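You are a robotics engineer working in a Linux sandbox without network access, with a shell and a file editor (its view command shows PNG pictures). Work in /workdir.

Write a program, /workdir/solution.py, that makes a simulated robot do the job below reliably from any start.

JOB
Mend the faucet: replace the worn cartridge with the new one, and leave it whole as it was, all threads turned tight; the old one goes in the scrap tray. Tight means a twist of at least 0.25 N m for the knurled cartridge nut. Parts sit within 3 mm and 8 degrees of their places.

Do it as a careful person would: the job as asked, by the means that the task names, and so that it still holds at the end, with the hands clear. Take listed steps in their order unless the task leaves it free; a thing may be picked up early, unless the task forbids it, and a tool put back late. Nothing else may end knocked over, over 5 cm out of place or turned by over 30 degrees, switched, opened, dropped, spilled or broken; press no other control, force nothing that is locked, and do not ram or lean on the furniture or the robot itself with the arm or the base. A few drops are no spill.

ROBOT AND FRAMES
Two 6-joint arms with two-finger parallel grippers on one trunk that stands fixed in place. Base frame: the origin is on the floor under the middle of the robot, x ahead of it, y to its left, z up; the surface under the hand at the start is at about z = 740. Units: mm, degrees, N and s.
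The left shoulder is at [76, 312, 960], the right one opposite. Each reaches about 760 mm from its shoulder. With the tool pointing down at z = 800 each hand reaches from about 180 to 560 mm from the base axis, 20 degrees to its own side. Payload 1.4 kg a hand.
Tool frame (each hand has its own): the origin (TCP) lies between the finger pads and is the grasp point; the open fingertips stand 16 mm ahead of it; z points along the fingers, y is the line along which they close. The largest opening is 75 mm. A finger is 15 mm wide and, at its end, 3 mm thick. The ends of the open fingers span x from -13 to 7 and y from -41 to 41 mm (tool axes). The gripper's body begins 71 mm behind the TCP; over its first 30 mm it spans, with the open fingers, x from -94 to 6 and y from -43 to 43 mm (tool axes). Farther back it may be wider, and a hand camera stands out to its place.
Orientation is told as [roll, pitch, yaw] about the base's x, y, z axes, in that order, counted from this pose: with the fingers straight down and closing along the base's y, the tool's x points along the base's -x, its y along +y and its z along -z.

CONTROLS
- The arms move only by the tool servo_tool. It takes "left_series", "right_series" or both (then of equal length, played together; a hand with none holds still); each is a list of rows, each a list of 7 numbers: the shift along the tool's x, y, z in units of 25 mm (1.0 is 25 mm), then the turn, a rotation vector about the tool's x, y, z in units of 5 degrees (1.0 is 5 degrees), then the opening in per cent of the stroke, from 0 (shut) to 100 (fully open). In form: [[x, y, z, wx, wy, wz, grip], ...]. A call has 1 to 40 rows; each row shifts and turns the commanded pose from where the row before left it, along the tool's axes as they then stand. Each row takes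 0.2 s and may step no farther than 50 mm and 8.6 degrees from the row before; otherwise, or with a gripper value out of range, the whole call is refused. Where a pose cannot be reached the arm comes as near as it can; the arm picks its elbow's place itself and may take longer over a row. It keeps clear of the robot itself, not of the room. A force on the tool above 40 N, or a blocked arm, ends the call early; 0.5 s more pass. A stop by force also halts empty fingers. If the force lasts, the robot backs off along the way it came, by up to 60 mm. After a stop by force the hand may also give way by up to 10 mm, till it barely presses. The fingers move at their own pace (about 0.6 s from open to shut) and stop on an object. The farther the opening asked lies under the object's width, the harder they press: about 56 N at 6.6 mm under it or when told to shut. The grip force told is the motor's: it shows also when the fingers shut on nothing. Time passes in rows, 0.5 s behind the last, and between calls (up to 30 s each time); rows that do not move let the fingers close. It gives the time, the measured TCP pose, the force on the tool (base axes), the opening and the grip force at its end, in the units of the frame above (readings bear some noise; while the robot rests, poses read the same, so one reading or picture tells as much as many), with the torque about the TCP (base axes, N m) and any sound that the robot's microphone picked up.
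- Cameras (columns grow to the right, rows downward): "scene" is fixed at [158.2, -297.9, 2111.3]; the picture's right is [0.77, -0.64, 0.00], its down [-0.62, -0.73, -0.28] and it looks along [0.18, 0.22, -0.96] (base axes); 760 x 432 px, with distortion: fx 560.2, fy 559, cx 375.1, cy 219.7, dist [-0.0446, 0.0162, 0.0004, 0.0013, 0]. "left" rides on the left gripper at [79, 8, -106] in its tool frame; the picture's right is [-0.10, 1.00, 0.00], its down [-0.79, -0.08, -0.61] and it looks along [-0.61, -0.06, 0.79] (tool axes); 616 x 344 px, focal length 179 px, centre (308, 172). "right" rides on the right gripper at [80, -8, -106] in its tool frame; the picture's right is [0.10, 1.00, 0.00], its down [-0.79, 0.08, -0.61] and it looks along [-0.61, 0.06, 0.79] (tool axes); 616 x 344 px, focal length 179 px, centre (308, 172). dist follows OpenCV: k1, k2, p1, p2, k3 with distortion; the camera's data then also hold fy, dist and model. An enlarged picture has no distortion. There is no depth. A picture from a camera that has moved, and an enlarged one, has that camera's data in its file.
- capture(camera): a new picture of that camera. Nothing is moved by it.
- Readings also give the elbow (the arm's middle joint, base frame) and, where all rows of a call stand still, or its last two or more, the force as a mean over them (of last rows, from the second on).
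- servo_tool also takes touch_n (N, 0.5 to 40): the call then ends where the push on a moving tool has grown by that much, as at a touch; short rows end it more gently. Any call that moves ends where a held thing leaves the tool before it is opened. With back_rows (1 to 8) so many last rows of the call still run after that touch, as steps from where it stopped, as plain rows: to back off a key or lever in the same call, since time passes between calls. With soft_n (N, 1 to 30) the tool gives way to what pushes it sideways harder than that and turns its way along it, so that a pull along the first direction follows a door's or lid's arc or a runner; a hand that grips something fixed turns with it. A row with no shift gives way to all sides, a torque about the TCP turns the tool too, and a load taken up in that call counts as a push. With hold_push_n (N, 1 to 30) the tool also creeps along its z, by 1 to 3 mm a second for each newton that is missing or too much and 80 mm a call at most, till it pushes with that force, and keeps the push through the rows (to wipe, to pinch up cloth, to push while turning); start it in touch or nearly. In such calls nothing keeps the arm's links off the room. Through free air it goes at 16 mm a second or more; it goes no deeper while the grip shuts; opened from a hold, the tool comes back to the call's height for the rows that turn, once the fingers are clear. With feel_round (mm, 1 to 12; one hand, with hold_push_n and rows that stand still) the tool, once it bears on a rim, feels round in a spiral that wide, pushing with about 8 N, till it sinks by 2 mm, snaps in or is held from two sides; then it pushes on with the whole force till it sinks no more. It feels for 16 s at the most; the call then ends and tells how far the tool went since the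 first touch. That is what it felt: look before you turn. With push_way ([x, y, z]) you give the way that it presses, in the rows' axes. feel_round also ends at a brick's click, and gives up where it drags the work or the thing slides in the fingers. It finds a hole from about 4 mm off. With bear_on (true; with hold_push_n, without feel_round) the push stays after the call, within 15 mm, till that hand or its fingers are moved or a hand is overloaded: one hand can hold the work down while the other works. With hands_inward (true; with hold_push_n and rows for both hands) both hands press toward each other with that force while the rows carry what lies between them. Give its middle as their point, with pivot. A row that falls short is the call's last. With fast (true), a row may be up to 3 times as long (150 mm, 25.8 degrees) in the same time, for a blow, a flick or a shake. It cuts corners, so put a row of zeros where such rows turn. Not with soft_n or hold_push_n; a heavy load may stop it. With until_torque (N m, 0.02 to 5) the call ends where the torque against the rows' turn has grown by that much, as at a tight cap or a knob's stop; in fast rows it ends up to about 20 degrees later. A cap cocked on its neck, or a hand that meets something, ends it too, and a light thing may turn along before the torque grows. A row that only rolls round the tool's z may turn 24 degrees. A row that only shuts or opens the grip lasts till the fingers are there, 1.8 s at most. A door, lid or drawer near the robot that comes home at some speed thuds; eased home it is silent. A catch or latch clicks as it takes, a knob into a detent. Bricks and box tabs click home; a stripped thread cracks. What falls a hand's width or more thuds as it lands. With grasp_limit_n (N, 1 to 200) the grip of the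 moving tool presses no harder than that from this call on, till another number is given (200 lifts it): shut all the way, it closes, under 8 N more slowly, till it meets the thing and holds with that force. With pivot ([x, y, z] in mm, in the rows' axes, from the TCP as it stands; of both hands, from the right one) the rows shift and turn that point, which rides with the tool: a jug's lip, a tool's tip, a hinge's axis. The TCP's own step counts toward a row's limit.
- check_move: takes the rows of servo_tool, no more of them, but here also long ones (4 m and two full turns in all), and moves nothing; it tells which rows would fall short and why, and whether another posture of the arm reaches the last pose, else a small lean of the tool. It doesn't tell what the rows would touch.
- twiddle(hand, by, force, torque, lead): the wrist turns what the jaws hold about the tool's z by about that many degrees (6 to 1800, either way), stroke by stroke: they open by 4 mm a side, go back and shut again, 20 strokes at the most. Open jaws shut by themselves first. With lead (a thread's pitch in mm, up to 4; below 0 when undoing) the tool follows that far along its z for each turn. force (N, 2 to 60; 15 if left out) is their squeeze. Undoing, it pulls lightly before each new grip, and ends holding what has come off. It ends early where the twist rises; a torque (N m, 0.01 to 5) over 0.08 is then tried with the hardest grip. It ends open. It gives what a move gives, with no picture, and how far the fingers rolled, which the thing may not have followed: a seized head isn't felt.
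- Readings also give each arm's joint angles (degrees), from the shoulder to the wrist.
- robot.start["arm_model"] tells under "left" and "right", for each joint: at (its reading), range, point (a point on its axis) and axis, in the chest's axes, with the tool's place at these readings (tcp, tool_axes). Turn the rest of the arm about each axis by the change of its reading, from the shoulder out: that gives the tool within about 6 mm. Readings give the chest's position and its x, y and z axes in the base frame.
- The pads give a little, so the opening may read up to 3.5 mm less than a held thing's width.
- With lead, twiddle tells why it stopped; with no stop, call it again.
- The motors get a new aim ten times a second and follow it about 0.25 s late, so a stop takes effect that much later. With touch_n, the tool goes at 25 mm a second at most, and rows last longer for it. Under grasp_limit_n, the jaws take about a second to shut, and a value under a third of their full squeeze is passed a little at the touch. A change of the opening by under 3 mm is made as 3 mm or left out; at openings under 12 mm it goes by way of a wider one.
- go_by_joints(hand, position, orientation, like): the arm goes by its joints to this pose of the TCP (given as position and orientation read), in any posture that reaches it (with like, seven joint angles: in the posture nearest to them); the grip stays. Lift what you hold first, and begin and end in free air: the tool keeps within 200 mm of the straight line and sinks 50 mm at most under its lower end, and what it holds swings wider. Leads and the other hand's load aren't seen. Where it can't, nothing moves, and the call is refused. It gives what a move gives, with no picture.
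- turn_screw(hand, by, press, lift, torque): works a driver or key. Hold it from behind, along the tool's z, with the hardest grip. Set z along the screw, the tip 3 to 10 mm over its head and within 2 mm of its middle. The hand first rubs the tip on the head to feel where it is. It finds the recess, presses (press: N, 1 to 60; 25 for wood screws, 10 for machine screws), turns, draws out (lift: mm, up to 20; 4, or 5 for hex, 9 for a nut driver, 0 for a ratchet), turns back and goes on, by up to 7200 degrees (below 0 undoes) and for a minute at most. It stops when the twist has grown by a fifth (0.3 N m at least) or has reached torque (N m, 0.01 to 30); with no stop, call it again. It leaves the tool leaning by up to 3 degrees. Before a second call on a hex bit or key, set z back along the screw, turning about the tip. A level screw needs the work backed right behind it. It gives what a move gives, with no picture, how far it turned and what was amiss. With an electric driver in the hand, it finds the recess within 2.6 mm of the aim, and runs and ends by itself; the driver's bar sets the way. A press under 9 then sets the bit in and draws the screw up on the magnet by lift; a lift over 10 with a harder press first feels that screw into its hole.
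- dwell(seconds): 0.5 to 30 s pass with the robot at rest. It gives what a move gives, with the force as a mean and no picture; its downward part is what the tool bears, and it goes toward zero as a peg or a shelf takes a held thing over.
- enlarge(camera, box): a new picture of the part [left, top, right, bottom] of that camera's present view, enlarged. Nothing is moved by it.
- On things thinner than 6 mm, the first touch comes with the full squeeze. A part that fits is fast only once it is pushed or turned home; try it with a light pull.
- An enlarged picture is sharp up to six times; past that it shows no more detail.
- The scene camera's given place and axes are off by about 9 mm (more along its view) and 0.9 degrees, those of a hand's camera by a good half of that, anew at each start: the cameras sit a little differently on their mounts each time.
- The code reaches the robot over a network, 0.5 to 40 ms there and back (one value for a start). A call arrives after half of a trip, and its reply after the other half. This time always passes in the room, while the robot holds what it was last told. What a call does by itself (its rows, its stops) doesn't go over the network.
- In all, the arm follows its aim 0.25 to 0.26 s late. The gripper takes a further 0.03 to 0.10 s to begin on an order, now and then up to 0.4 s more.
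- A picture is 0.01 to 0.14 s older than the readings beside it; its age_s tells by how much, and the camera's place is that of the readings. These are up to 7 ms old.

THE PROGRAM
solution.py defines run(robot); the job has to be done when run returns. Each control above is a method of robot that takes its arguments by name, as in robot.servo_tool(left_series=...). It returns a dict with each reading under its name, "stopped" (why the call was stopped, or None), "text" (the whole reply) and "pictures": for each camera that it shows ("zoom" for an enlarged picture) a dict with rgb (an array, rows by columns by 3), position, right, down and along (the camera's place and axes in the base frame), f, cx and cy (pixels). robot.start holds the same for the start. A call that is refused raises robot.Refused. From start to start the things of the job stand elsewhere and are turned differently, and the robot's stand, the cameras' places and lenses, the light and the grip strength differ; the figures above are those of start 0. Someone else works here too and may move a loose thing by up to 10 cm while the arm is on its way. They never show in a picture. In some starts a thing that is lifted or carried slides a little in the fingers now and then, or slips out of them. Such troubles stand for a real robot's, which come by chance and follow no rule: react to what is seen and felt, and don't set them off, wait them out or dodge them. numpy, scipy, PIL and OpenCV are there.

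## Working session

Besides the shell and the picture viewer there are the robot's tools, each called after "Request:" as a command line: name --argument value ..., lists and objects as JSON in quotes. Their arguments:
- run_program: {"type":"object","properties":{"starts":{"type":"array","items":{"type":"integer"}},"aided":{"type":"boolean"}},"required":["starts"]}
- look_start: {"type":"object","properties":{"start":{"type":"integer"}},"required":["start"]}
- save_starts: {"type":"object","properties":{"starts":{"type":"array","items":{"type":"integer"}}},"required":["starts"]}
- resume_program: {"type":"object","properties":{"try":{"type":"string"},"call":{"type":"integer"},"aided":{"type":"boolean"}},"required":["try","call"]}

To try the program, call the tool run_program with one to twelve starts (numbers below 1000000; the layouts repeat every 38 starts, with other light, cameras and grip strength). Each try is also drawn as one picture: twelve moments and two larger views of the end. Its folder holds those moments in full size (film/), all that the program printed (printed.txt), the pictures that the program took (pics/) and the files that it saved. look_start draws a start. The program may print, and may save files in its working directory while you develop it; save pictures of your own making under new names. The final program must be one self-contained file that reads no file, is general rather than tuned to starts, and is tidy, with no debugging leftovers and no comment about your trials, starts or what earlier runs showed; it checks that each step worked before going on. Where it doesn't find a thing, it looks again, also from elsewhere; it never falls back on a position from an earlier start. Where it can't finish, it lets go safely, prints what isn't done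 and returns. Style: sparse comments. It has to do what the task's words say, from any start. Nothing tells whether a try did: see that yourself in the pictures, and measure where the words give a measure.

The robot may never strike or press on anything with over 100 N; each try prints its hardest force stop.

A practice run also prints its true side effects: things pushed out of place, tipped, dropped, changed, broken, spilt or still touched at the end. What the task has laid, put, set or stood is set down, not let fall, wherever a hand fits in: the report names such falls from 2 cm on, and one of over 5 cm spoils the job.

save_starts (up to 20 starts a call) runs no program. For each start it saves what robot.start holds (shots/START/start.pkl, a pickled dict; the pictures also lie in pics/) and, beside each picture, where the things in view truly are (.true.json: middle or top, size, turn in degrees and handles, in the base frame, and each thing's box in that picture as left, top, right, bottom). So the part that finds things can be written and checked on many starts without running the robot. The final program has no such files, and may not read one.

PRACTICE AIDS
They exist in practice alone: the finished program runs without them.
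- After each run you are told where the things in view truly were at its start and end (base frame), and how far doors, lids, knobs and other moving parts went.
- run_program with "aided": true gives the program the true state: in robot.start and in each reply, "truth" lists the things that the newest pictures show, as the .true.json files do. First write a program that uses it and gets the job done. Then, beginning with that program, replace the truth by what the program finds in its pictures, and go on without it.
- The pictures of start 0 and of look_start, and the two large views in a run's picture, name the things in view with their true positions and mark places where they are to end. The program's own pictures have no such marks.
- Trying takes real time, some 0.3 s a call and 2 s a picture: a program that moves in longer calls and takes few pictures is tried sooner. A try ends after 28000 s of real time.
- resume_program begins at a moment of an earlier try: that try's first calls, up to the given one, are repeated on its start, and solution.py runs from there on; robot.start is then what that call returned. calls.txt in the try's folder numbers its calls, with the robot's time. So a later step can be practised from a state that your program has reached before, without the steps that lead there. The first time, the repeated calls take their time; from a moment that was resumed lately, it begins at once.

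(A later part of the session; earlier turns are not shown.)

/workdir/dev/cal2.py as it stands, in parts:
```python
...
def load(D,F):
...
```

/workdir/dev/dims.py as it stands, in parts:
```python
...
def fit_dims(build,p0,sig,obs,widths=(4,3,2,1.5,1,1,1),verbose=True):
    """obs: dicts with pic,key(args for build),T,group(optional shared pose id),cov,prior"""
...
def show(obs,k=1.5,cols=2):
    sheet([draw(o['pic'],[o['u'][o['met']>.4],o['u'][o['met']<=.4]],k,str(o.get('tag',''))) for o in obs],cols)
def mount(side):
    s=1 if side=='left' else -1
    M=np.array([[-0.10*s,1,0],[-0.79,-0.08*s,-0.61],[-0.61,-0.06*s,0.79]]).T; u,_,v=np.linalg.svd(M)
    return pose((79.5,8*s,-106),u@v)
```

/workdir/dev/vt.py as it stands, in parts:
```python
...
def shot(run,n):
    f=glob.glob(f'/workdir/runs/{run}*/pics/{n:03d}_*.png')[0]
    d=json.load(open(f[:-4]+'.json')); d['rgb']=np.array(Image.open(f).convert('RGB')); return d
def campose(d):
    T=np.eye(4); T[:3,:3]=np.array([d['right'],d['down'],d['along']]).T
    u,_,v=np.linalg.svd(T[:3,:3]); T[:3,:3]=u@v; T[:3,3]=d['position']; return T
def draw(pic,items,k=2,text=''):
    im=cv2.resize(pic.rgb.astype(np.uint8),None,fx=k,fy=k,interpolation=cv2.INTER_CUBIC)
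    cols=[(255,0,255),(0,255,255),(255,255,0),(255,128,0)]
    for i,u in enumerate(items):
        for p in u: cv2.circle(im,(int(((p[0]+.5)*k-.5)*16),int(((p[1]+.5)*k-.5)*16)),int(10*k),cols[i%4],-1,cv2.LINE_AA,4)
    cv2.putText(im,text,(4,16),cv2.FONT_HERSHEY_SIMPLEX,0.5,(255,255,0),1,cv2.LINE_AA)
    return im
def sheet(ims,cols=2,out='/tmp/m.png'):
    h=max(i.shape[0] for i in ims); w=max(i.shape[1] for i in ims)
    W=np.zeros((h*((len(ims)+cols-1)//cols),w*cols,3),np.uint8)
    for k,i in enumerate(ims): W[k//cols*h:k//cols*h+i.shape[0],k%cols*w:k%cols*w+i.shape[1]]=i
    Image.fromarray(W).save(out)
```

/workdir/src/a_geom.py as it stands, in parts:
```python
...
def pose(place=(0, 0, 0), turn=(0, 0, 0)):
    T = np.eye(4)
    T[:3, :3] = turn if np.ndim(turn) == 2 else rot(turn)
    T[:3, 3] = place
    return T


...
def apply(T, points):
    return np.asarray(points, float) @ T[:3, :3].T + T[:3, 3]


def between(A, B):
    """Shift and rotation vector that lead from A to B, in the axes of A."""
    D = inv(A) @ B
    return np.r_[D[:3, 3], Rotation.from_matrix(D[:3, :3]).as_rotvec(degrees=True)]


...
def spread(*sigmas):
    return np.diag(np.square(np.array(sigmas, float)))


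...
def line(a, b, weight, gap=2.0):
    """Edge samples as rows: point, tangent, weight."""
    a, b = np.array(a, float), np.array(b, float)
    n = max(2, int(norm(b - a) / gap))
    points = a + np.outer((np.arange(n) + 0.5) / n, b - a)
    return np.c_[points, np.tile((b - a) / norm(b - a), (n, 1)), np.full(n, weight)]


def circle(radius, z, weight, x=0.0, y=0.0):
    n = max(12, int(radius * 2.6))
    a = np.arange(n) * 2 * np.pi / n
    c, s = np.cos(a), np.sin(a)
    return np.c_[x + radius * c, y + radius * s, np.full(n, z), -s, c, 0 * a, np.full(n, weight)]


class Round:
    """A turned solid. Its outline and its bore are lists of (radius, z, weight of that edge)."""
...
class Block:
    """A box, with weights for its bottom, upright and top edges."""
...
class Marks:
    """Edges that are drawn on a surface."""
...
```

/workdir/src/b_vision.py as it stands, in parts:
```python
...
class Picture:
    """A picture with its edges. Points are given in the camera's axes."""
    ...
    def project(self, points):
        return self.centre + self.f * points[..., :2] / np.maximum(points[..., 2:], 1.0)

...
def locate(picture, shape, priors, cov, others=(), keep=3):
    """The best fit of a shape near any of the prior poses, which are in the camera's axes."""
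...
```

Request:
run_program --starts '[0,1,2,3,4,5,6,7]' --aided true

```text
start 0: the program ran to its end; ended at 11 s after 14 calls; force stops 0; side effects: none; picture: runs/027_start0/film.png
truly, at the start (base frame, mm): new cartridge middle [510.0, -74.0, 778.0], turned -29.0 degrees; heat limit ring middle [525.0, 130.0, 848.0], turned -180.0 degrees; faucet lever middle [525.0, 166.0, 872.0], turned -180.0 degrees; faucet dome middle [525.0, 130.0, 842.0], turned -180.0 degrees; scrap tray top [484.0, -247.0, 744.0], turned 50.0 degrees; cup cover middle [340.0, -60.0, 749.0], turned -86.0 degrees; bleach cup middle [280.0, 140.0, 756.0], turned -82.0 degrees; scrap tray middle [484.0, -247.0, 751.0], turned 50.0 degrees
truly, at the end (base frame, mm): new cartridge middle [510.0, -74.0, 778.0], turned -29.0 degrees; heat limit ring middle [525.0, 130.0, 848.0], turned -180.0 degrees; faucet lever middle [525.0, 166.0, 872.0], turned -180.0 degrees; faucet dome middle [525.0, 130.0, 842.0], turned -180.0 degrees; worn cartridge middle [525.0, 131.0, 840.0], turned -180.0 degrees; scrap tray top [484.0, -247.0, 744.0], turned 50.0 degrees; scrap tray middle [484.0, -247.0, 751.0], turned 50.0 degrees; cup cover middle [340.0, -60.0, 749.0], turned -86.0 degrees; bleach cup middle [280.0, 140.0, 756.0], turned -82.0 degrees

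start 1: the program ran to its end; ended at 11 s after 14 calls; force stops 0; side effects: none; picture: runs/027_start1/film.png
truly, at the start (base frame, mm): new cartridge middle [460.0, 452.0, 778.0], turned 113.0 degrees; heat limit ring middle [425.0, 330.0, 848.0], turned -180.0 degrees; faucet lever middle [425.0, 366.0, 872.0], turned -180.0 degrees; faucet dome middle [425.0, 330.0, 842.0], turned -180.0 degrees; scrap tray top [407.0, 151.0, 744.0], turned 171.0 degrees; bleach cup middle [180.0, 340.0, 756.0], turned -82.0 degrees; cup cover middle [240.0, 140.0, 749.0], turned -86.0 degrees; scrap tray middle [407.0, 151.0, 751.0], turned 171.0 degrees
truly, at the end (base frame, mm): new cartridge middle [460.0, 452.0, 778.0], turned 113.0 degrees; heat limit ring middle [425.0, 330.0, 848.0], turned -180.0 degrees; faucet lever middle [425.0, 366.0, 872.0], turned -180.0 degrees; faucet dome middle [425.0, 330.0, 842.0], turned -180.0 degrees; scrap tray top [407.0, 151.0, 744.0], turned 171.0 degrees; bleach cup middle [180.0, 340.0, 756.0], turned -82.0 degrees; scrap tray middle [407.0, 151.0, 751.0], turned 171.0 degrees; cup cover middle [240.0, 140.0, 749.0], turned -86.0 degrees

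start 2: the program ran to its end; ended at 11 s after 14 calls; force stops 0; side effects: none; picture: runs/027_start2/film.png
truly, at the start (base frame, mm): new cartridge middle [436.0, 160.0, 778.0], turned 134.0 degrees; faucet lever middle [525.0, 366.0, 872.0], turned -180.0 degrees; faucet dome middle [525.0, 330.0, 842.0], turned -180.0 degrees; scrap tray top [525.0, -100.0, 744.0], turned -90.0 degrees; bleach cup middle [280.0, 340.0, 756.0], turned -82.0 degrees; scrap tray middle [525.0, -100.0, 751.0], turned -90.0 degrees; cup cover middle [340.0, 140.0, 749.0], turned -86.0 degrees
truly, at the end (base frame, mm): new cartridge middle [436.0, 160.0, 778.0], turned 134.0 degrees; faucet lever middle [525.0, 366.0, 872.0], turned -180.0 degrees; faucet dome middle [525.0, 330.0, 842.0], turned -180.0 degrees; scrap tray top [525.0, -100.0, 744.0], turned -90.0 degrees; scrap tray middle [525.0, -100.0, 751.0], turned -90.0 degrees; bleach cup middle [280.0, 340.0, 756.0], turned -82.0 degrees; cup cover middle [340.0, 140.0, 749.0], turned -86.0 degrees

start 3: the program ran to its end; ended at 11 s after 14 calls; force stops 0; side effects: none; picture: runs/027_start3/film.png
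truly, at the start (base frame, mm): new cartridge middle [650.0, 248.0, 778.0], turned -97.0 degrees; heat limit ring middle [475.0, 180.0, 848.0], turned -180.0 degrees; faucet lever middle [475.0, 216.0, 872.0], turned -180.0 degrees; faucet dome middle [475.0, 180.0, 842.0], turned -180.0 degrees; scrap tray top [511.0, -119.0, 744.0], turned -82.0 degrees; cup cover middle [290.0, -10.0, 749.0], turned -86.0 degrees; bleach cup middle [230.0, 190.0, 756.0], turned -82.0 degrees; scrap tray middle [511.0, -119.0, 751.0], turned -82.0 degrees
truly, at the end (base frame, mm): new cartridge middle [650.0, 248.0, 778.0], turned -97.0 degrees; heat limit ring middle [475.0, 180.0, 848.0], turned -180.0 degrees; faucet lever middle [475.0, 216.0, 872.0], turned -180.0 degrees; faucet dome middle [475.0, 180.0, 842.0], turned -180.0 degrees; worn cartridge middle [475.0, 181.0, 840.0], turned -180.0 degrees; scrap tray top [511.0, -119.0, 744.0], turned -82.0 degrees; scrap tray middle [511.0, -119.0, 751.0], turned -82.0 degrees; cup cover middle [290.0, -10.0, 749.0], turned -86.0 degrees; bleach cup middle [230.0, 190.0, 756.0], turned -82.0 degrees; leaflet middle [729.0, -103.0, 873.0], turned -88.0 degrees

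start 4: the program ran to its end; ended at 12 s after 14 calls; force stops 0; side effects: none; picture: runs/027_start4/film.png
truly, at the start (base frame, mm): new cartridge middle [530.0, -61.0, 778.0], turned -86.0 degrees; heat limit ring middle [525.0, 130.0, 848.0], turned -180.0 degrees; faucet lever middle [525.0, 166.0, 872.0], turned -180.0 degrees; faucet dome middle [525.0, 130.0, 842.0], turned -180.0 degrees; scrap tray top [476.0, -176.0, 744.0], turned -2.0 degrees; bleach cup middle [280.0, 140.0, 756.0], turned -82.0 degrees; cup cover middle [340.0, -60.0, 749.0], turned -86.0 degrees; scrap tray middle [476.0, -176.0, 751.0], turned -2.0 degrees
truly, at the end (base frame, mm): new cartridge middle [530.0, -61.0, 778.0], turned -86.0 degrees; heat limit ring middle [525.0, 130.0, 848.0], turned -180.0 degrees; faucet lever middle [525.0, 166.0, 872.0], turned -180.0 degrees; faucet dome middle [525.0, 130.0, 842.0], turned -180.0 degrees; worn cartridge middle [525.0, 131.0, 840.0], turned -180.0 degrees; scrap tray top [476.0, -176.0, 744.0], turned -2.0 degrees; scrap tray middle [476.0, -176.0, 751.0], turned -2.0 degrees; cup cover middle [340.0, -60.0, 749.0], turned -86.0 degrees; bleach cup middle [280.0, 140.0, 756.0], turned -82.0 degrees

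start 5: the program ran to its end; ended at 11 s after 14 calls; force stops 0; side effects: none; picture: runs/027_start5/film.png
truly, at the start (base frame, mm): new cartridge middle [315.0, 111.0, 778.0], turned 149.0 degrees; heat limit ring middle [425.0, 230.0, 848.0], turned -180.0 degrees; faucet lever middle [425.0, 266.0, 872.0], turned -180.0 degrees; faucet dome middle [425.0, 230.0, 842.0], turned -180.0 degrees; scrap tray top [453.0, -28.0, 744.0], turned -166.0 degrees; bleach cup middle [180.0, 240.0, 756.0], turned -82.0 degrees; scrap tray middle [453.0, -28.0, 751.0], turned -166.0 degrees; cup cover middle [240.0, 40.0, 749.0], turned -86.0 degrees
truly, at the end (base frame, mm): new cartridge middle [315.0, 111.0, 778.0], turned 149.0 degrees; heat limit ring middle [425.0, 230.0, 848.0], turned -180.0 degrees; faucet lever middle [425.0, 266.0, 872.0], turned -180.0 degrees; faucet dome middle [425.0, 230.0, 842.0], turned -180.0 degrees; scrap tray top [453.0, -28.0, 744.0], turned -166.0 degrees; scrap tray middle [453.0, -28.0, 751.0], turned -166.0 degrees; bleach cup middle [180.0, 240.0, 756.0], turned -82.0 degrees; cup cover middle [240.0, 40.0, 749.0], turned -86.0 degrees

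start 6: the program ran to its end; ended at 11 s after 14 calls; force stops 0; side effects: none; picture: runs/027_start6/film.png
truly, at the start (base frame, mm): new cartridge middle [540.0, -92.0, 778.0], turned -47.0 degrees; heat limit ring middle [425.0, 230.0, 848.0], turned -180.0 degrees; faucet lever middle [425.0, 266.0, 872.0], turned -180.0 degrees; faucet dome middle [425.0, 230.0, 842.0], turned -180.0 degrees; scrap tray top [478.0, 67.0, 744.0], turned 72.0 degrees; bleach cup middle [180.0, 240.0, 756.0], turned -82.0 degrees; cup cover middle [240.0, 40.0, 749.0], turned -86.0 degrees; scrap tray middle [478.0, 67.0, 751.0], turned 72.0 degrees
truly, at the end (base frame, mm): new cartridge middle [540.0, -92.0, 778.0], turned -47.0 degrees; heat limit ring middle [425.0, 230.0, 848.0], turned -180.0 degrees; faucet lever middle [425.0, 266.0, 872.0], turned -180.0 degrees; faucet dome middle [425.0, 230.0, 842.0], turned -180.0 degrees; scrap tray top [478.0, 67.0, 744.0], turned 72.0 degrees; bleach cup middle [180.0, 240.0, 756.0], turned -82.0 degrees; scrap tray middle [478.0, 67.0, 751.0], turned 72.0 degrees; cup cover middle [240.0, 40.0, 749.0], turned -86.0 degrees

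start 7: the program ran to its end; ended at 11 s after 14 calls; force stops 0; side effects: none; picture: runs/027_start7/film.png
truly, at the start (base frame, mm): new cartridge middle [522.0, 21.0, 778.0], turned 77.0 degrees; heat limit ring middle [525.0, 230.0, 848.0], turned -180.0 degrees; faucet lever middle [525.0, 266.0, 872.0], turned -180.0 degrees; faucet dome middle [525.0, 230.0, 842.0], turned -180.0 degrees; scrap tray top [525.0, -200.0, 744.0], turned -90.0 degrees; bleach cup middle [280.0, 240.0, 756.0], turned -82.0 degrees; cup cover middle [340.0, 40.0, 749.0], turned -86.0 degrees; scrap tray middle [525.0, -200.0, 751.0], turned -90.0 degrees
truly, at the end (base frame, mm): new cartridge middle [522.0, 21.0, 778.0], turned 77.0 degrees; heat limit ring middle [525.0, 230.0, 848.0], turned -180.0 degrees; faucet lever middle [525.0, 266.0, 872.0], turned -180.0 degrees; faucet dome middle [525.0, 230.0, 842.0], turned -180.0 degrees; worn cartridge middle [525.0, 231.0, 840.0], turned -180.0 degrees; scrap tray top [525.0, -200.0, 744.0], turned -90.0 degrees; scrap tray middle [525.0, -200.0, 751.0], turned -90.0 degrees; bleach cup middle [280.0, 240.0, 756.0], turned -82.0 degrees; cup cover middle [340.0, 40.0, 749.0], turned -86.0 degrees
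```

```bash
cd /workdir && cat > /tmp/t2.py <<'E'
import sys; sys.path.insert(0,'/workdir/dev')
from dims import *
def build(p,w):
    L=[]
    for s in (-1,1):
        y=lambda t:s*(w/2+t)
        L+=[line((p['x0'],y(p['t0']),p['z0']),(p['x1'],y(p['t1']),p['z1']),1,1),line((p['x1'],y(p['t1']),p['z1']),(p['x2'],y(p['t2']),p['z2']),1,1.5),
            line((p['xa'],y(p['ga']),p['za']),(p['x3'],y(p['g3']),p['z3']),1,1),line((p['x5'],y(p['g5']),p['z5']),(-45,y(p['g']),p['z4']),1,1.5),
            line((p['xt'],y(0.6),p['zt']),(p['xt'],y(1.6),p['zt']),3,0.3)]
    return [Marks(*L)]
p0=dict(x0=7,t0=2.2,z0=13,x1=7,t1=6.1,z1=-13.7,x2=7,t2=19,z2=-46,xa=4,ga=0,za=16,x3=-7,g3=0,z3=16,x5=-10,g5=0,z5=13,g=1.7,z4=-24,xt=6,zt=16)
sig=dict(x0=2,z0=.001,x1=3,z1=4,x2=3,z2=.001,z4=5,t2=4,t1=2,za=2,z3=2,xa=.001,x3=.001,x5=.001,z5=2,g=2,xt=2,zt=2)
obs=[]
for s in range(8):
    log=pickle.load(open(f'runs/027_start{s}/fing.pkl','rb')); T=None
    for i,(side,w,d) in enumerate(log):
        P=Picture(d); T0=inv(mount(side))
        if i%3==0:
            T=locate(P,build(p0,w),[T0],spread(4,4,4,.3,.3,.3)).T
        obs.append(dict(pic=P,key=w,T=T,prior=T0,cov=spread(3,3,3,.4,.4,.4),group=f'{s}{side}',tag=f'{s}{side} {w}'))
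p=fit_dims(build,p0,sig,obs,(4,3,3,2,2,1.5,1.5,1,1))
E_=np.array([between(o['prior'],o['T']) for o in obs[::3]]); print(E_); print(E_.mean(0),E_.std(0))
show(obs[:3]+obs[9:12]+obs[30:33]+obs[42:45],1,3)
E
time python3 /tmp/t2.py
```

```text
x0=5.62(0.60)  t0=3.41(0.12)  z0=13.00(0.00)  x1=5.86(0.60)  t1=7.54(0.04)  z1=-10.84(0.61)  x2=5.96(0.61)  t2=22.16(0.26)  z2=-46.00(0.00)  xa=4.00(0.00)  ga=0.06(0.05)  za=16.81(0.63)  x3=-7.00(0.00)  g3=-0.06(0.05)  z3=15.58(0.63)  x5=-10.00(0.00)  g5=-0.30(0.04)  z5=11.14(0.85)  g=1.81(0.04)  z4=-27.28(0.87)  xt=6.29(0.75)  zt=15.52(0.96)
match [0.82 0.81 0.81 0.81 0.8  0.8  0.8  0.8  0.79 0.81 0.81 0.81 0.81 0.8  0.79 0.8  0.79 0.79 0.82 0.81 0.81 0.82 0.8  0.8  0.81 0.8  0.81 0.85 0.79 0.78 0.78 0.8  0.82 0.82 0.81 0.8  0.81 0.8  0.8
 0.82 0.84 0.79 0.8  0.8  0.81 0.81 0.79 0.71]
[[ -4.46   2.82  -7.65  -0.23  -0.05   0.45]
 [ 11.73   0.28  -7.64  -0.29   0.45  -0.1 ]
 [  1.11  -0.8    0.61   0.03   0.12  -0.25]
 [ -1.57  -5.16  -5.08   0.06  -0.46   0.13]
 [ -4.3    1.25  -0.64  -0.63  -0.22   0.04]
 [  7.1   -0.73 -11.11  -0.54  -0.11   0.24]
 [ -3.12  -1.98   9.95   0.43   0.3    0.69]
 [  2.1   -3.26   2.67  -0.55   0.12   0.05]
 [  2.54   6.48  -0.79  -0.28   0.09  -0.4 ]
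 [ -3.91   4.43   3.38  -0.02  -0.24  -0.09]
 [  1.61   4.67   6.13  -0.03  -0.25  -0.65]
 [ -2.36   0.42  -0.3   -0.03  -0.1   -0.28]
 [  0.19   5.16   3.24  -0.36   0.33  -0.08]
 [ -1.25   2.95  -1.27   0.12  -0.14  -0.27]
 [  2.1    6.1    5.43  -0.01   0.11   0.06]
 [ -6.52   5.14   1.74  -0.28   0.03  -0.6 ]]
[ 0.06  1.74 -0.09 -0.16 -0.   -0.07] [4.49 3.41 5.4  0.27 0.23 0.34]
real	0m10.813s
user	0m16.896s
sys	0m0.708s
```

View /tmp/m.png

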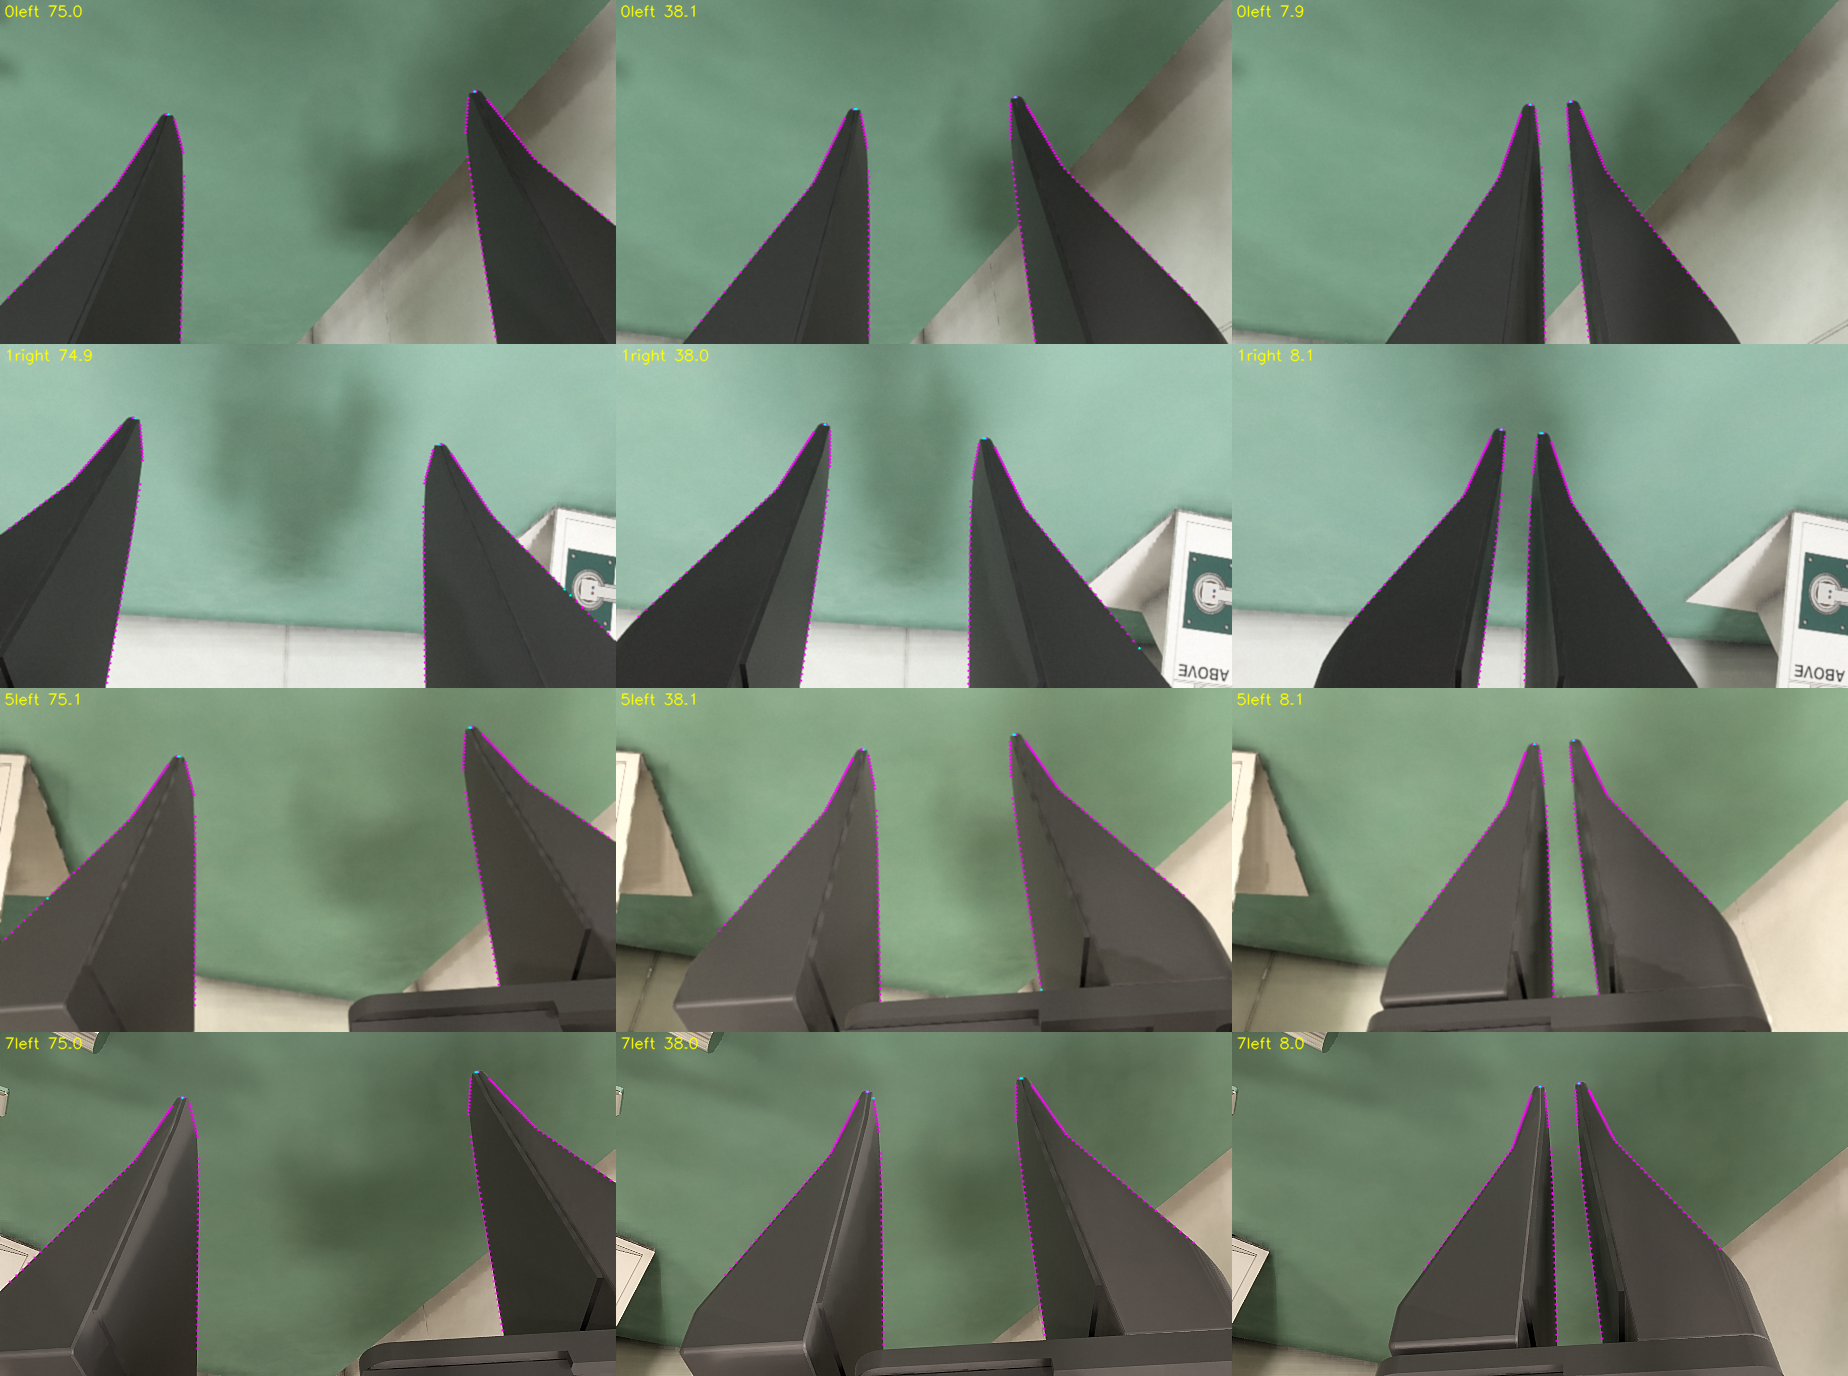

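```bash
cd /workdir && cat >> dev/dims.py <<'E'
def fingers(w):
    L=[]
    for s in (-1,1):
        y=lambda t:s*(w/2+t)
        L+=[line((5.62,y(3.41),13),(5.86,y(7.54),-10.84),1,1),line((5.86,y(7.54),-10.84),(5.96,y(22.16),-46),1,1.5),
            line((4,y(.06),16.81),(-7,y(-.06),15.58),1,1),line((-10,y(-.3),11.14),(-45,y(1.81),-27.28),1,1.5),line((6.29,y(0.6),15.52),(6.29,y(1.6),15.52),3,0.3)]
    return [Marks(*L)]
def cover(P,toolT,w):
    for s in (-1,1):
        y=lambda t:s*(w/2+t)
        poly=[(7,y(3.5),17),(6.5,y(8.5),-10.5),(6.5,y(28),-56),(6.5,y(28),-75),(-85,y(2),-71),(-8,y(-1),16),(6,y(-1),17.5)]
        cv2.fillPoly(P.covered,[np.rint(P.project(apply(toolT,poly))).astype(np.int32)],1)
    poly=[(6.5,-70,-60),(6.5,70,-60),(6.5,70,-150),(6.5,-70,-150)]
    cv2.fillPoly(P.covered,[np.rint(P.project(apply(toolT,poly))).astype(np.int32)],1)
MT={}
def toolT(s,side):
    if (s,side) not in MT:
        log=pickle.load(open(f'/workdir/runs/027_start{s}/fing.pkl','rb')); _,w,d=log[0 if side=='left' else 3]
        MT[s,side]=locate(Picture(d),fingers(w),[inv(mount(side))],spread(5,5,5,.35,.35,.35)).T
    return MT[s,side]
def prep(d,s=5,w=75):
    side='right' if abs(d['along'][2])<0.3 else 'left'
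    P=Picture(d); tT=toolT(s,side); cover(P,tT,w)
    C=campose(d)@inv(mount(side))@inv(tT)
    return P,C,side
E
cat > /tmp/t3.py <<'E'
import sys; sys.path.insert(0,'/workdir/dev')
from dims import *
def body(p):
    return [Block((-p['px'],-p['py'],0),(p['px'],p['py'],p['pz']),(0.3,0,1),3),Marks(*[circle(p['sr'],p['sz'],2,x*p['sx'],y*p['sy']) for x in(-1,1) for y in(-1,1)]),
     Round([(p['fr'],p['pz'],0.5),(p['fr'],p['fz'],0.5),(p['br'],p['fz']+.01,0),(p['br'],p['bz'],1)],sides=0.5),
     Round([(p['ur'],20,0),(p['ur'],p['ul'],0.5)],sides=0.5,at=pose((0,0,p['uz']),(-90+p['ut'],0,0)))]
def collar(p): return [Round([(p['cr'],p['bz'],0.5),(p['cr'],p['cz'],1)],[(p['ci'],p['bz'],0),(p['ci'],p['cz'],1)])]
def build(p,key): return body(p)+collar(p)
p0=dict(px=55,py=42,pz=8,sr=3.5,sz=9,sx=46,sy=33,fr=30,fz=12,br=26,bz=86,ur=12,ul=115,uz=56,ut=6,cr=20.5,cz=96,ci=18)
obs=[]
for n in (314,316,318,320,321):
    P,C,side=prep(shot('015',n)); T=inv(C)@pose((425,230,740)); cov=spread(7,7,7,2,2,2)
    obs.append(dict(pic=P,key=0,T=locate(P,build(p0,0),[T],cov).T,prior=T,cov=cov,tag=n))
p=fit_dims(build,p0,dict(cz=.001,uz=5,ut=5,ul=5),obs,(8,6,5,4,3,3,2,2,1.5,1.5,1,1))
for o in obs: print(between(o['prior'],o['T']))
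show(obs)
E
time python3 /tmp/t3.py
```

```text
px=55.07(0.19)  py=41.95(0.16)  pz=8.44(0.24)  sr=3.54(0.05)  sz=10.02(0.25)  sx=45.25(0.17)  sy=32.30(0.13)  fr=27.51(0.13)  fz=11.54(0.32)  br=26.98(0.12)  bz=85.07(0.11)  ur=9.98(0.09)  ul=112.90(0.81)  uz=47.38(0.71)  ut=9.41(0.70)  cr=20.42(0.10)  cz=96.00(0.00)  ci=20.35(0.10)
match [0.69 0.67 0.68 0.65 0.58]
[ 1.56  0.52 -2.94 -0.24 -0.23  1.98]
[-0.6  -1.52 -2.27  0.06  0.26  2.15]
[-1.68 -1.78 -1.73 -0.65 -0.25  2.11]
[-0.55 -3.15 -1.22 -0.97  0.29  2.27]
[-0.42  7.33  8.16  0.9   1.85 -3.15]
real	0m7.593s
user	0m9.949s
sys	0m0.330s
```

View /tmp/m.png

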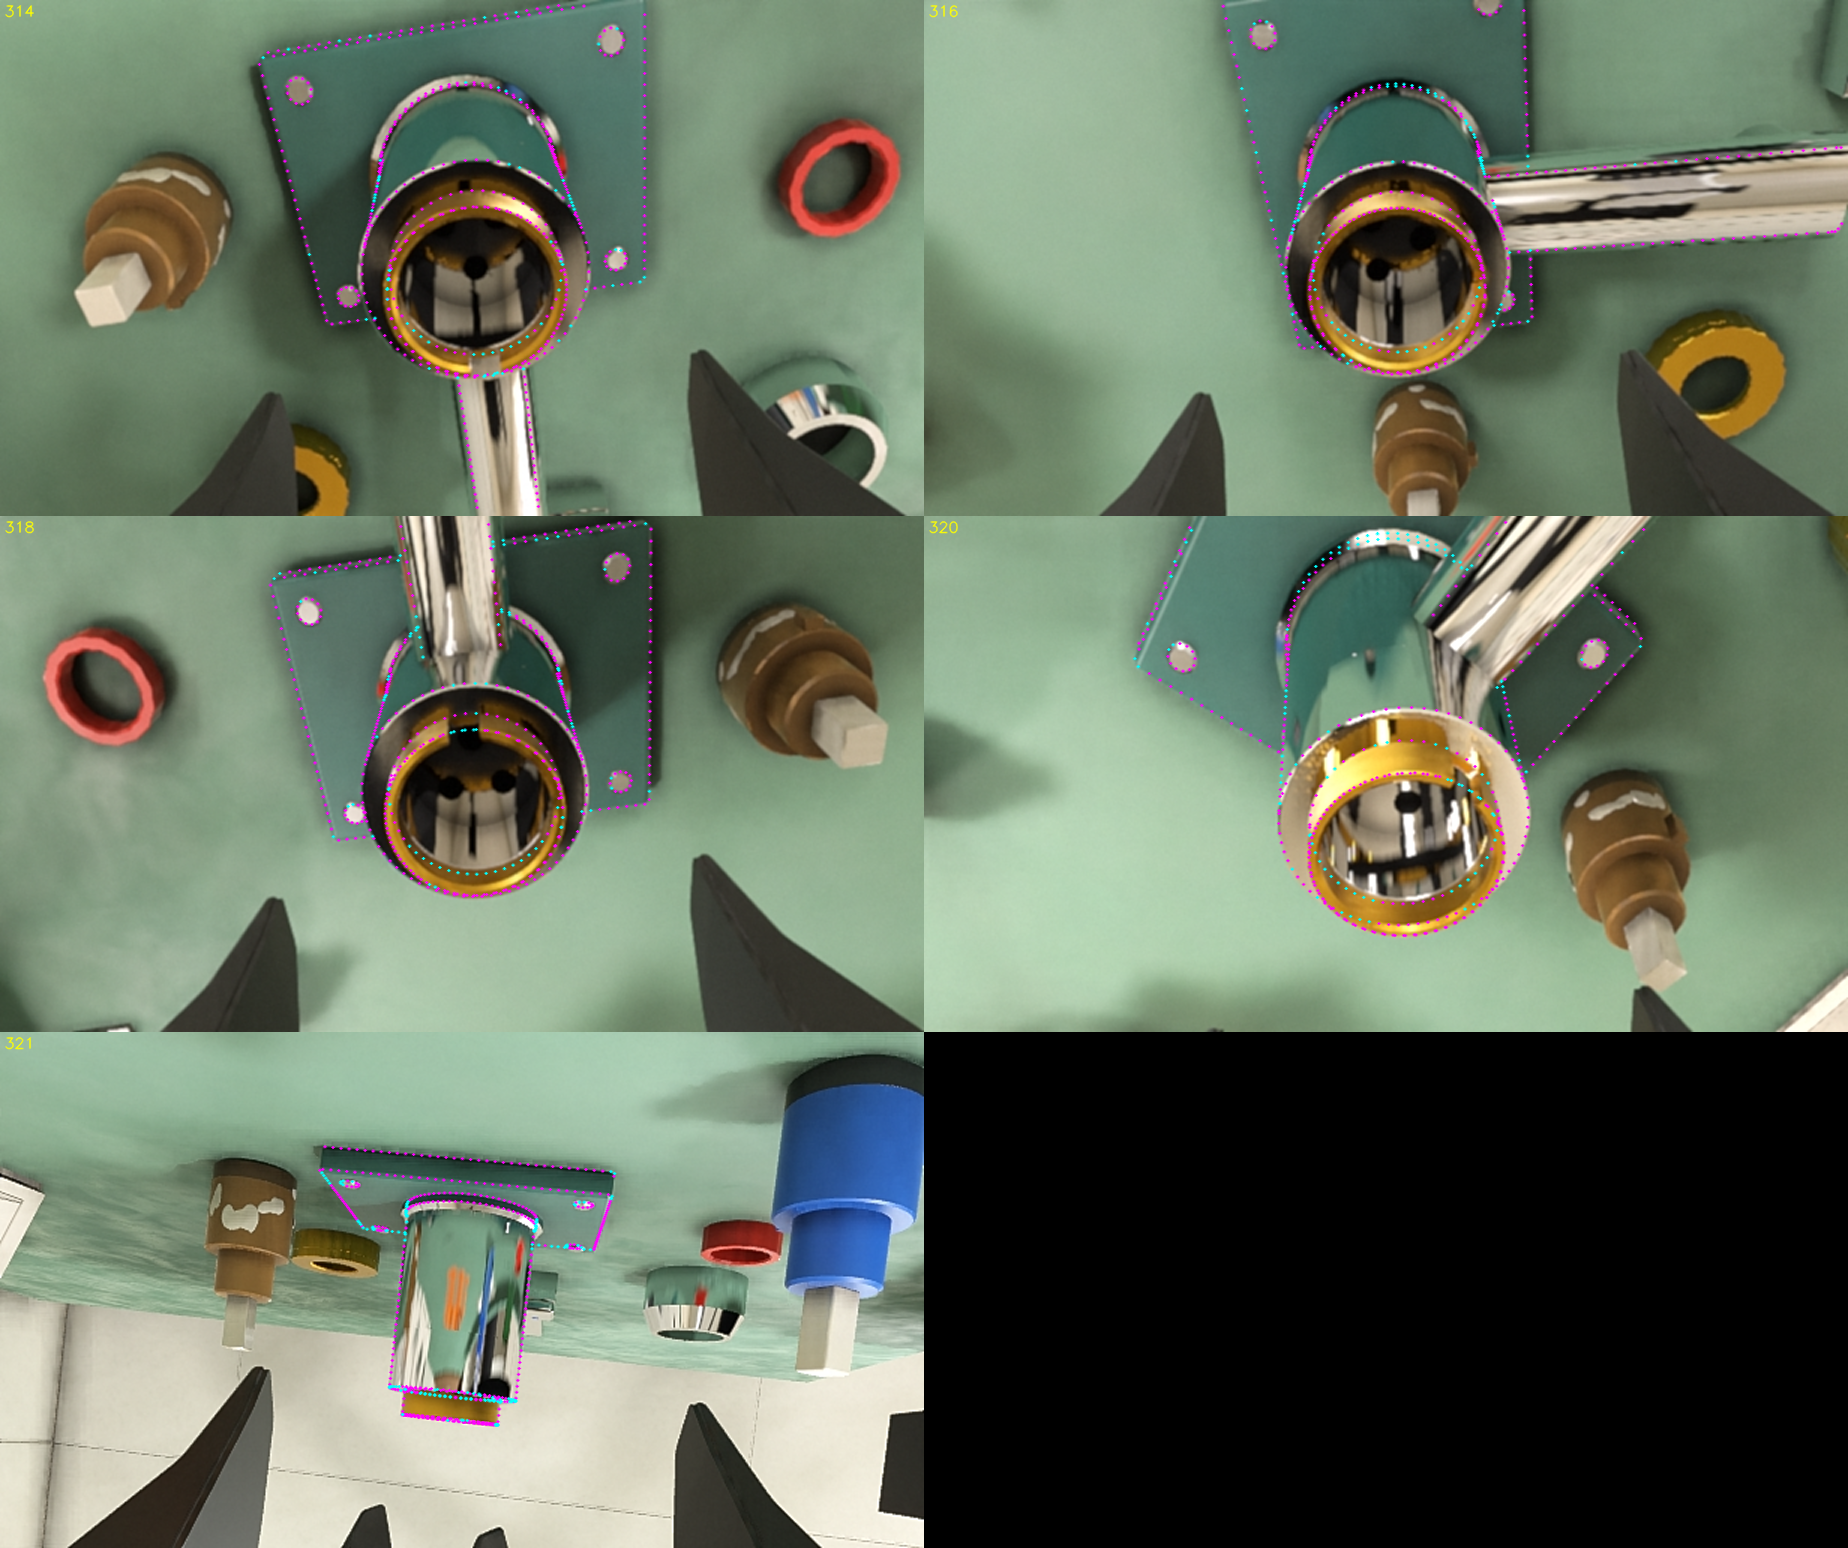

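```bash
cd /workdir && cat > dev/model_p.py <<'E'
from dims import *
def body(p,top=1):
    return [Block((-55,-42,0),(55,42,p['pz']),(0.3,0,1),3),Marks(*[circle(p['sr'],p['sz'],2,x*p['sx'],y*p['sy']) for x in(-1,1) for y in(-1,1)]),
     Round([(p['fr'],p['fz0'],0.7),(p['fr'],p['fz'],0),(p['br'],p['fz']+.01,0.7),(p['br'],p['bz'],top)],sides=0.4),
     Round([(p['ur'],20,0),(p['ur'],p['ul'],0.4)],sides=0.4,at=pose((0,0,p['uz']),(-90+p['ut'],0,0)))]
def collar(p): return [Round([(p['cr'],86,0.3),(p['cr'],p['cz'],1)],[(p['ci'],86,0),(p['ci'],p['cz'],1)])]
def cart(p,z=0,full=1):
    at=pose((0,0,z)); h=p['ks']
    return [Round([(p['kr'],z+p['k0'],1*full),(p['kr'],z+p['kb'],1*full),(p['kr'],z+p['k1'],1),(p['kr2'],z+p['k2'],0.5),(p['nr'],z+p['k2']+.01,0.5),(p['nr'],z+p['n1'],1),(p['nr2'],z+p['n2'],0.5)]),
      Block((-h,-h,z+p['n2']),(h,h,z+p['kt']),(1,1,1),1.3),Block((-p['lw'],17,z+p['l0']),(p['lw'],p['ly'],z+p['l1']),(1,1,1),1.2)]
def ring(p,z=0): return [Round([(p['rr'],z+p['r0'],1),(p['rr'],z+p['rh'],1)],[(p['ri'],z+p['r0'],1),(p['ri'],z+p['rh'],1)])]
def nut(p,z=0): return [Round([(p['tr'],z+p['t0'],1),(p['tr'],z+p['th'],1)],[(20.5,z,0),(20.5,z+p['tf']-.01,0),(p['ti'],z+p['tf'],1),(p['ti'],z+p['th'],1)])]
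def dome(p,z=0): return [Round([(p['dr'],z+p['d0'],0.5),(p['dr'],z+p['d1'],0.7),(p['dt'],z+p['dh'],1.5)],[(p['dj'],z,0.3),(p['dj'],z+p['d1'],0),(p['di'],z+p['dh'],1.5)],sides=0.5)]
def lever(p,z=0):
    a=p['hw']; b=p['ht']
    return [Block((-a,-a,z+p['h0']),(a,a,z+p['h1']),(1,0.7,0.7)),Block((-b,-b,z+p['h1']),(b,b,z+p['hh']),(0,0,1)),
       Block((-p['bw'],a,z+p['b0']),(p['bw'],p['bl'],z+p['b1']),(0.5,0,0.7),3),Marks(*[circle(p['or'],z+p['oz'],2,s*p['ox'],p['oy']) for s in(-1,1)])]
P0=dict(pz=8,sr=3.5,sz=9.6,sx=45,sy=32,fr=31,fz0=8.5,fz=12,br=26.9,bz=85.1,ur=11.5,ul=113,uz=47,ut=9,cr=20.4,cz=96,ci=18,
 kr=17.5,k0=0,kb=6,k1=35,kr2=16.3,k2=36,nr=11.5,n1=52.8,nr2=10.3,n2=54,ks=5,kt=76,lw=2.5,ly=20.5,l0=26,l1=35,
 rr=15.8,r0=0,rh=11,ri=12.3,tr=23.3,t0=0,th=15,tf=11,ti=12.3,dr=26.4,d0=0,d1=18,dt=21.5,dh=32,dj=24,di=19,
 hw=15,h0=0,h1=18,ht=14,hh=24,bw=8,bl=86,b0=17,b1=23,ox=4,oy=7.5,oz=24.3)
P0['or']=2.3
E
cat > /tmp/t4.py <<'E'
import sys; sys.path.insert(0,'/workdir/dev')
from model_p import *
B=dict(cart=cart,ring=ring,nut=nut,dome=dome,lever=lever)
def build(p,k): return B[k](p)
L=[('015',322,'cart',(315,111),-31),('015',326,'cart',(315,111),-31),('015',330,'cart',(315,111),-31),('015',335,'cart',(315,111),-31),
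('015',340,'lever',(402,376),0),('015',344,'lever',(402,376),0),('010',53,'lever',(402,376),0),('015',348,'dome',(311,341),0),('011',84,'dome',(311,341),0),('015',321,'dome',(311,341),0),
('015',352,'ring',(310,248),0),('012',114,'ring',(310,248),0),('015',322,'ring',(310,248),0),('015',357,'nut',(512,338),0),('014',285,'nut',(512,338),0),('015',322,'dome',(311,341),0)]
obs=[]
for run,n,k,xy,yaw in L:
    d=shot(run,n); P,C,side=prep(d,w=75 if run=='015' else 55)
    T=inv(C)@(pose((*xy,740),(0,0,yaw)) if side=='left' else pose((425,230,740))@pose((-0.4,7.3,8.2),(.9,1.85,-3.15))@pose((xy[0]-425,xy[1]-230,0),(0,0,yaw)))
    if side=='left': T=T@pose((0,0,-2),(0,0,2.1))
    cov=spread(5,5,1.5,.7,.7,2)
    obs.append(dict(pic=P,key=k,T=locate(P,build(P0,k),[T],cov).T,prior=T,cov=cov,tag=n))
sig={k:.001 for k in list(P0)[:17]+['k0','kr','r0','t0','d0','h0','hw','dh','th','rh']}
p=fit_dims(build,P0,sig,obs,(2.5,2,2,1.5,1.5,1,1,1),verbose=False)
print({k:round(v,2) for k,v in p.items() if sig.get(k)!=.001})
for o in obs: print(o['tag'],between(o['prior'],o['T']),round(o['match'],2))
ims=[]
for o in obs:
    im=draw(o['pic'],[o['u'][o['met']>.4],o['u'][o['met']<=.4]],2); c=np.median(o['u'],0)*2
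    x=int(np.clip(c[0]-230,0,im.shape[1]-460)); y=int(np.clip(c[1]-250,0,im.shape[0]-500)); ims.append(im[y:y+500,x:x+460])
sheet(ims,4)
E
time python3 /tmp/t4.py
```

```text
{'kb': 6.83, 'k1': 34.7, 'kr2': 17.42, 'k2': 35.38, 'nr': 12.0, 'n1': 52.54, 'nr2': 11.06, 'n2': 53.7, 'ks': 4.92, 'kt': 75.27, 'lw': 2.46, 'ly': 19.72, 'l0': 26.0, 'l1': 34.65, 'rr': 16.59, 'ri': 12.52, 'tr': 23.98, 'tf': 11.58, 'ti': 12.45, 'dr': 26.96, 'd1': 20.15, 'dt': 21.37, 'dj': 24.79, 'di': 18.02, 'h1': 16.6, 'ht': 14.02, 'hh': 23.26, 'bw': 7.53, 'bl': 86.0, 'b0': 17.88, 'b1': 22.45, 'ox': 4.08, 'oy': 6.67, 'oz': 23.58, 'or': 2.44}
322 [ 1.19 -2.63  0.06  0.11  0.69  1.35] 0.72
326 [ 1.17 -4.12  2.59 -0.23 -0.13  0.04] 0.76
330 [ 2.56 -5.78  1.97 -1.03 -0.86  0.83] 0.7
335 [ 4.87 -9.81 -2.92 -0.29  0.56  0.02] 0.21
340 [-1.27  1.52 -0.89  0.68 -0.61  0.63] 0.65
344 [ 3.63  0.29 -1.6  -0.99  1.51 -0.77] 0.68
53 [ 0.85  5.33  1.24  0.95 -0.34  0.38] 0.72
348 [ 0.54  0.21  0.07  0.17  0.04 -0.  ] 0.76
84 [ 0.47  1.55  0.6   0.11  0.26 -0.  ] 0.72
321 [-2.83 -2.16  1.73 -0.63 -0.14 -0.  ] 0.62
352 [-0.26 -1.8  -0.87 -0.29 -0.54 -0.  ] 0.76
114 [ 2.94  1.16 -0.94  0.4  -0.23 -0.  ] 0.79
322 [-2.6   0.81 -0.18 -0.14  0.05 -0.  ] 0.75
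357 [-1.2   1.41 -0.04 -0.35 -0.4  -0.  ] 0.75
285 [ 1.26  2.14  0.42  0.14 -0.09 -0.  ] 0.76
322 [-2.72 -3.51  2.02 -0.62  0.26 -0.  ] 0.68
real	0m8.293s
user	0m13.967s
sys	0m0.411s
```

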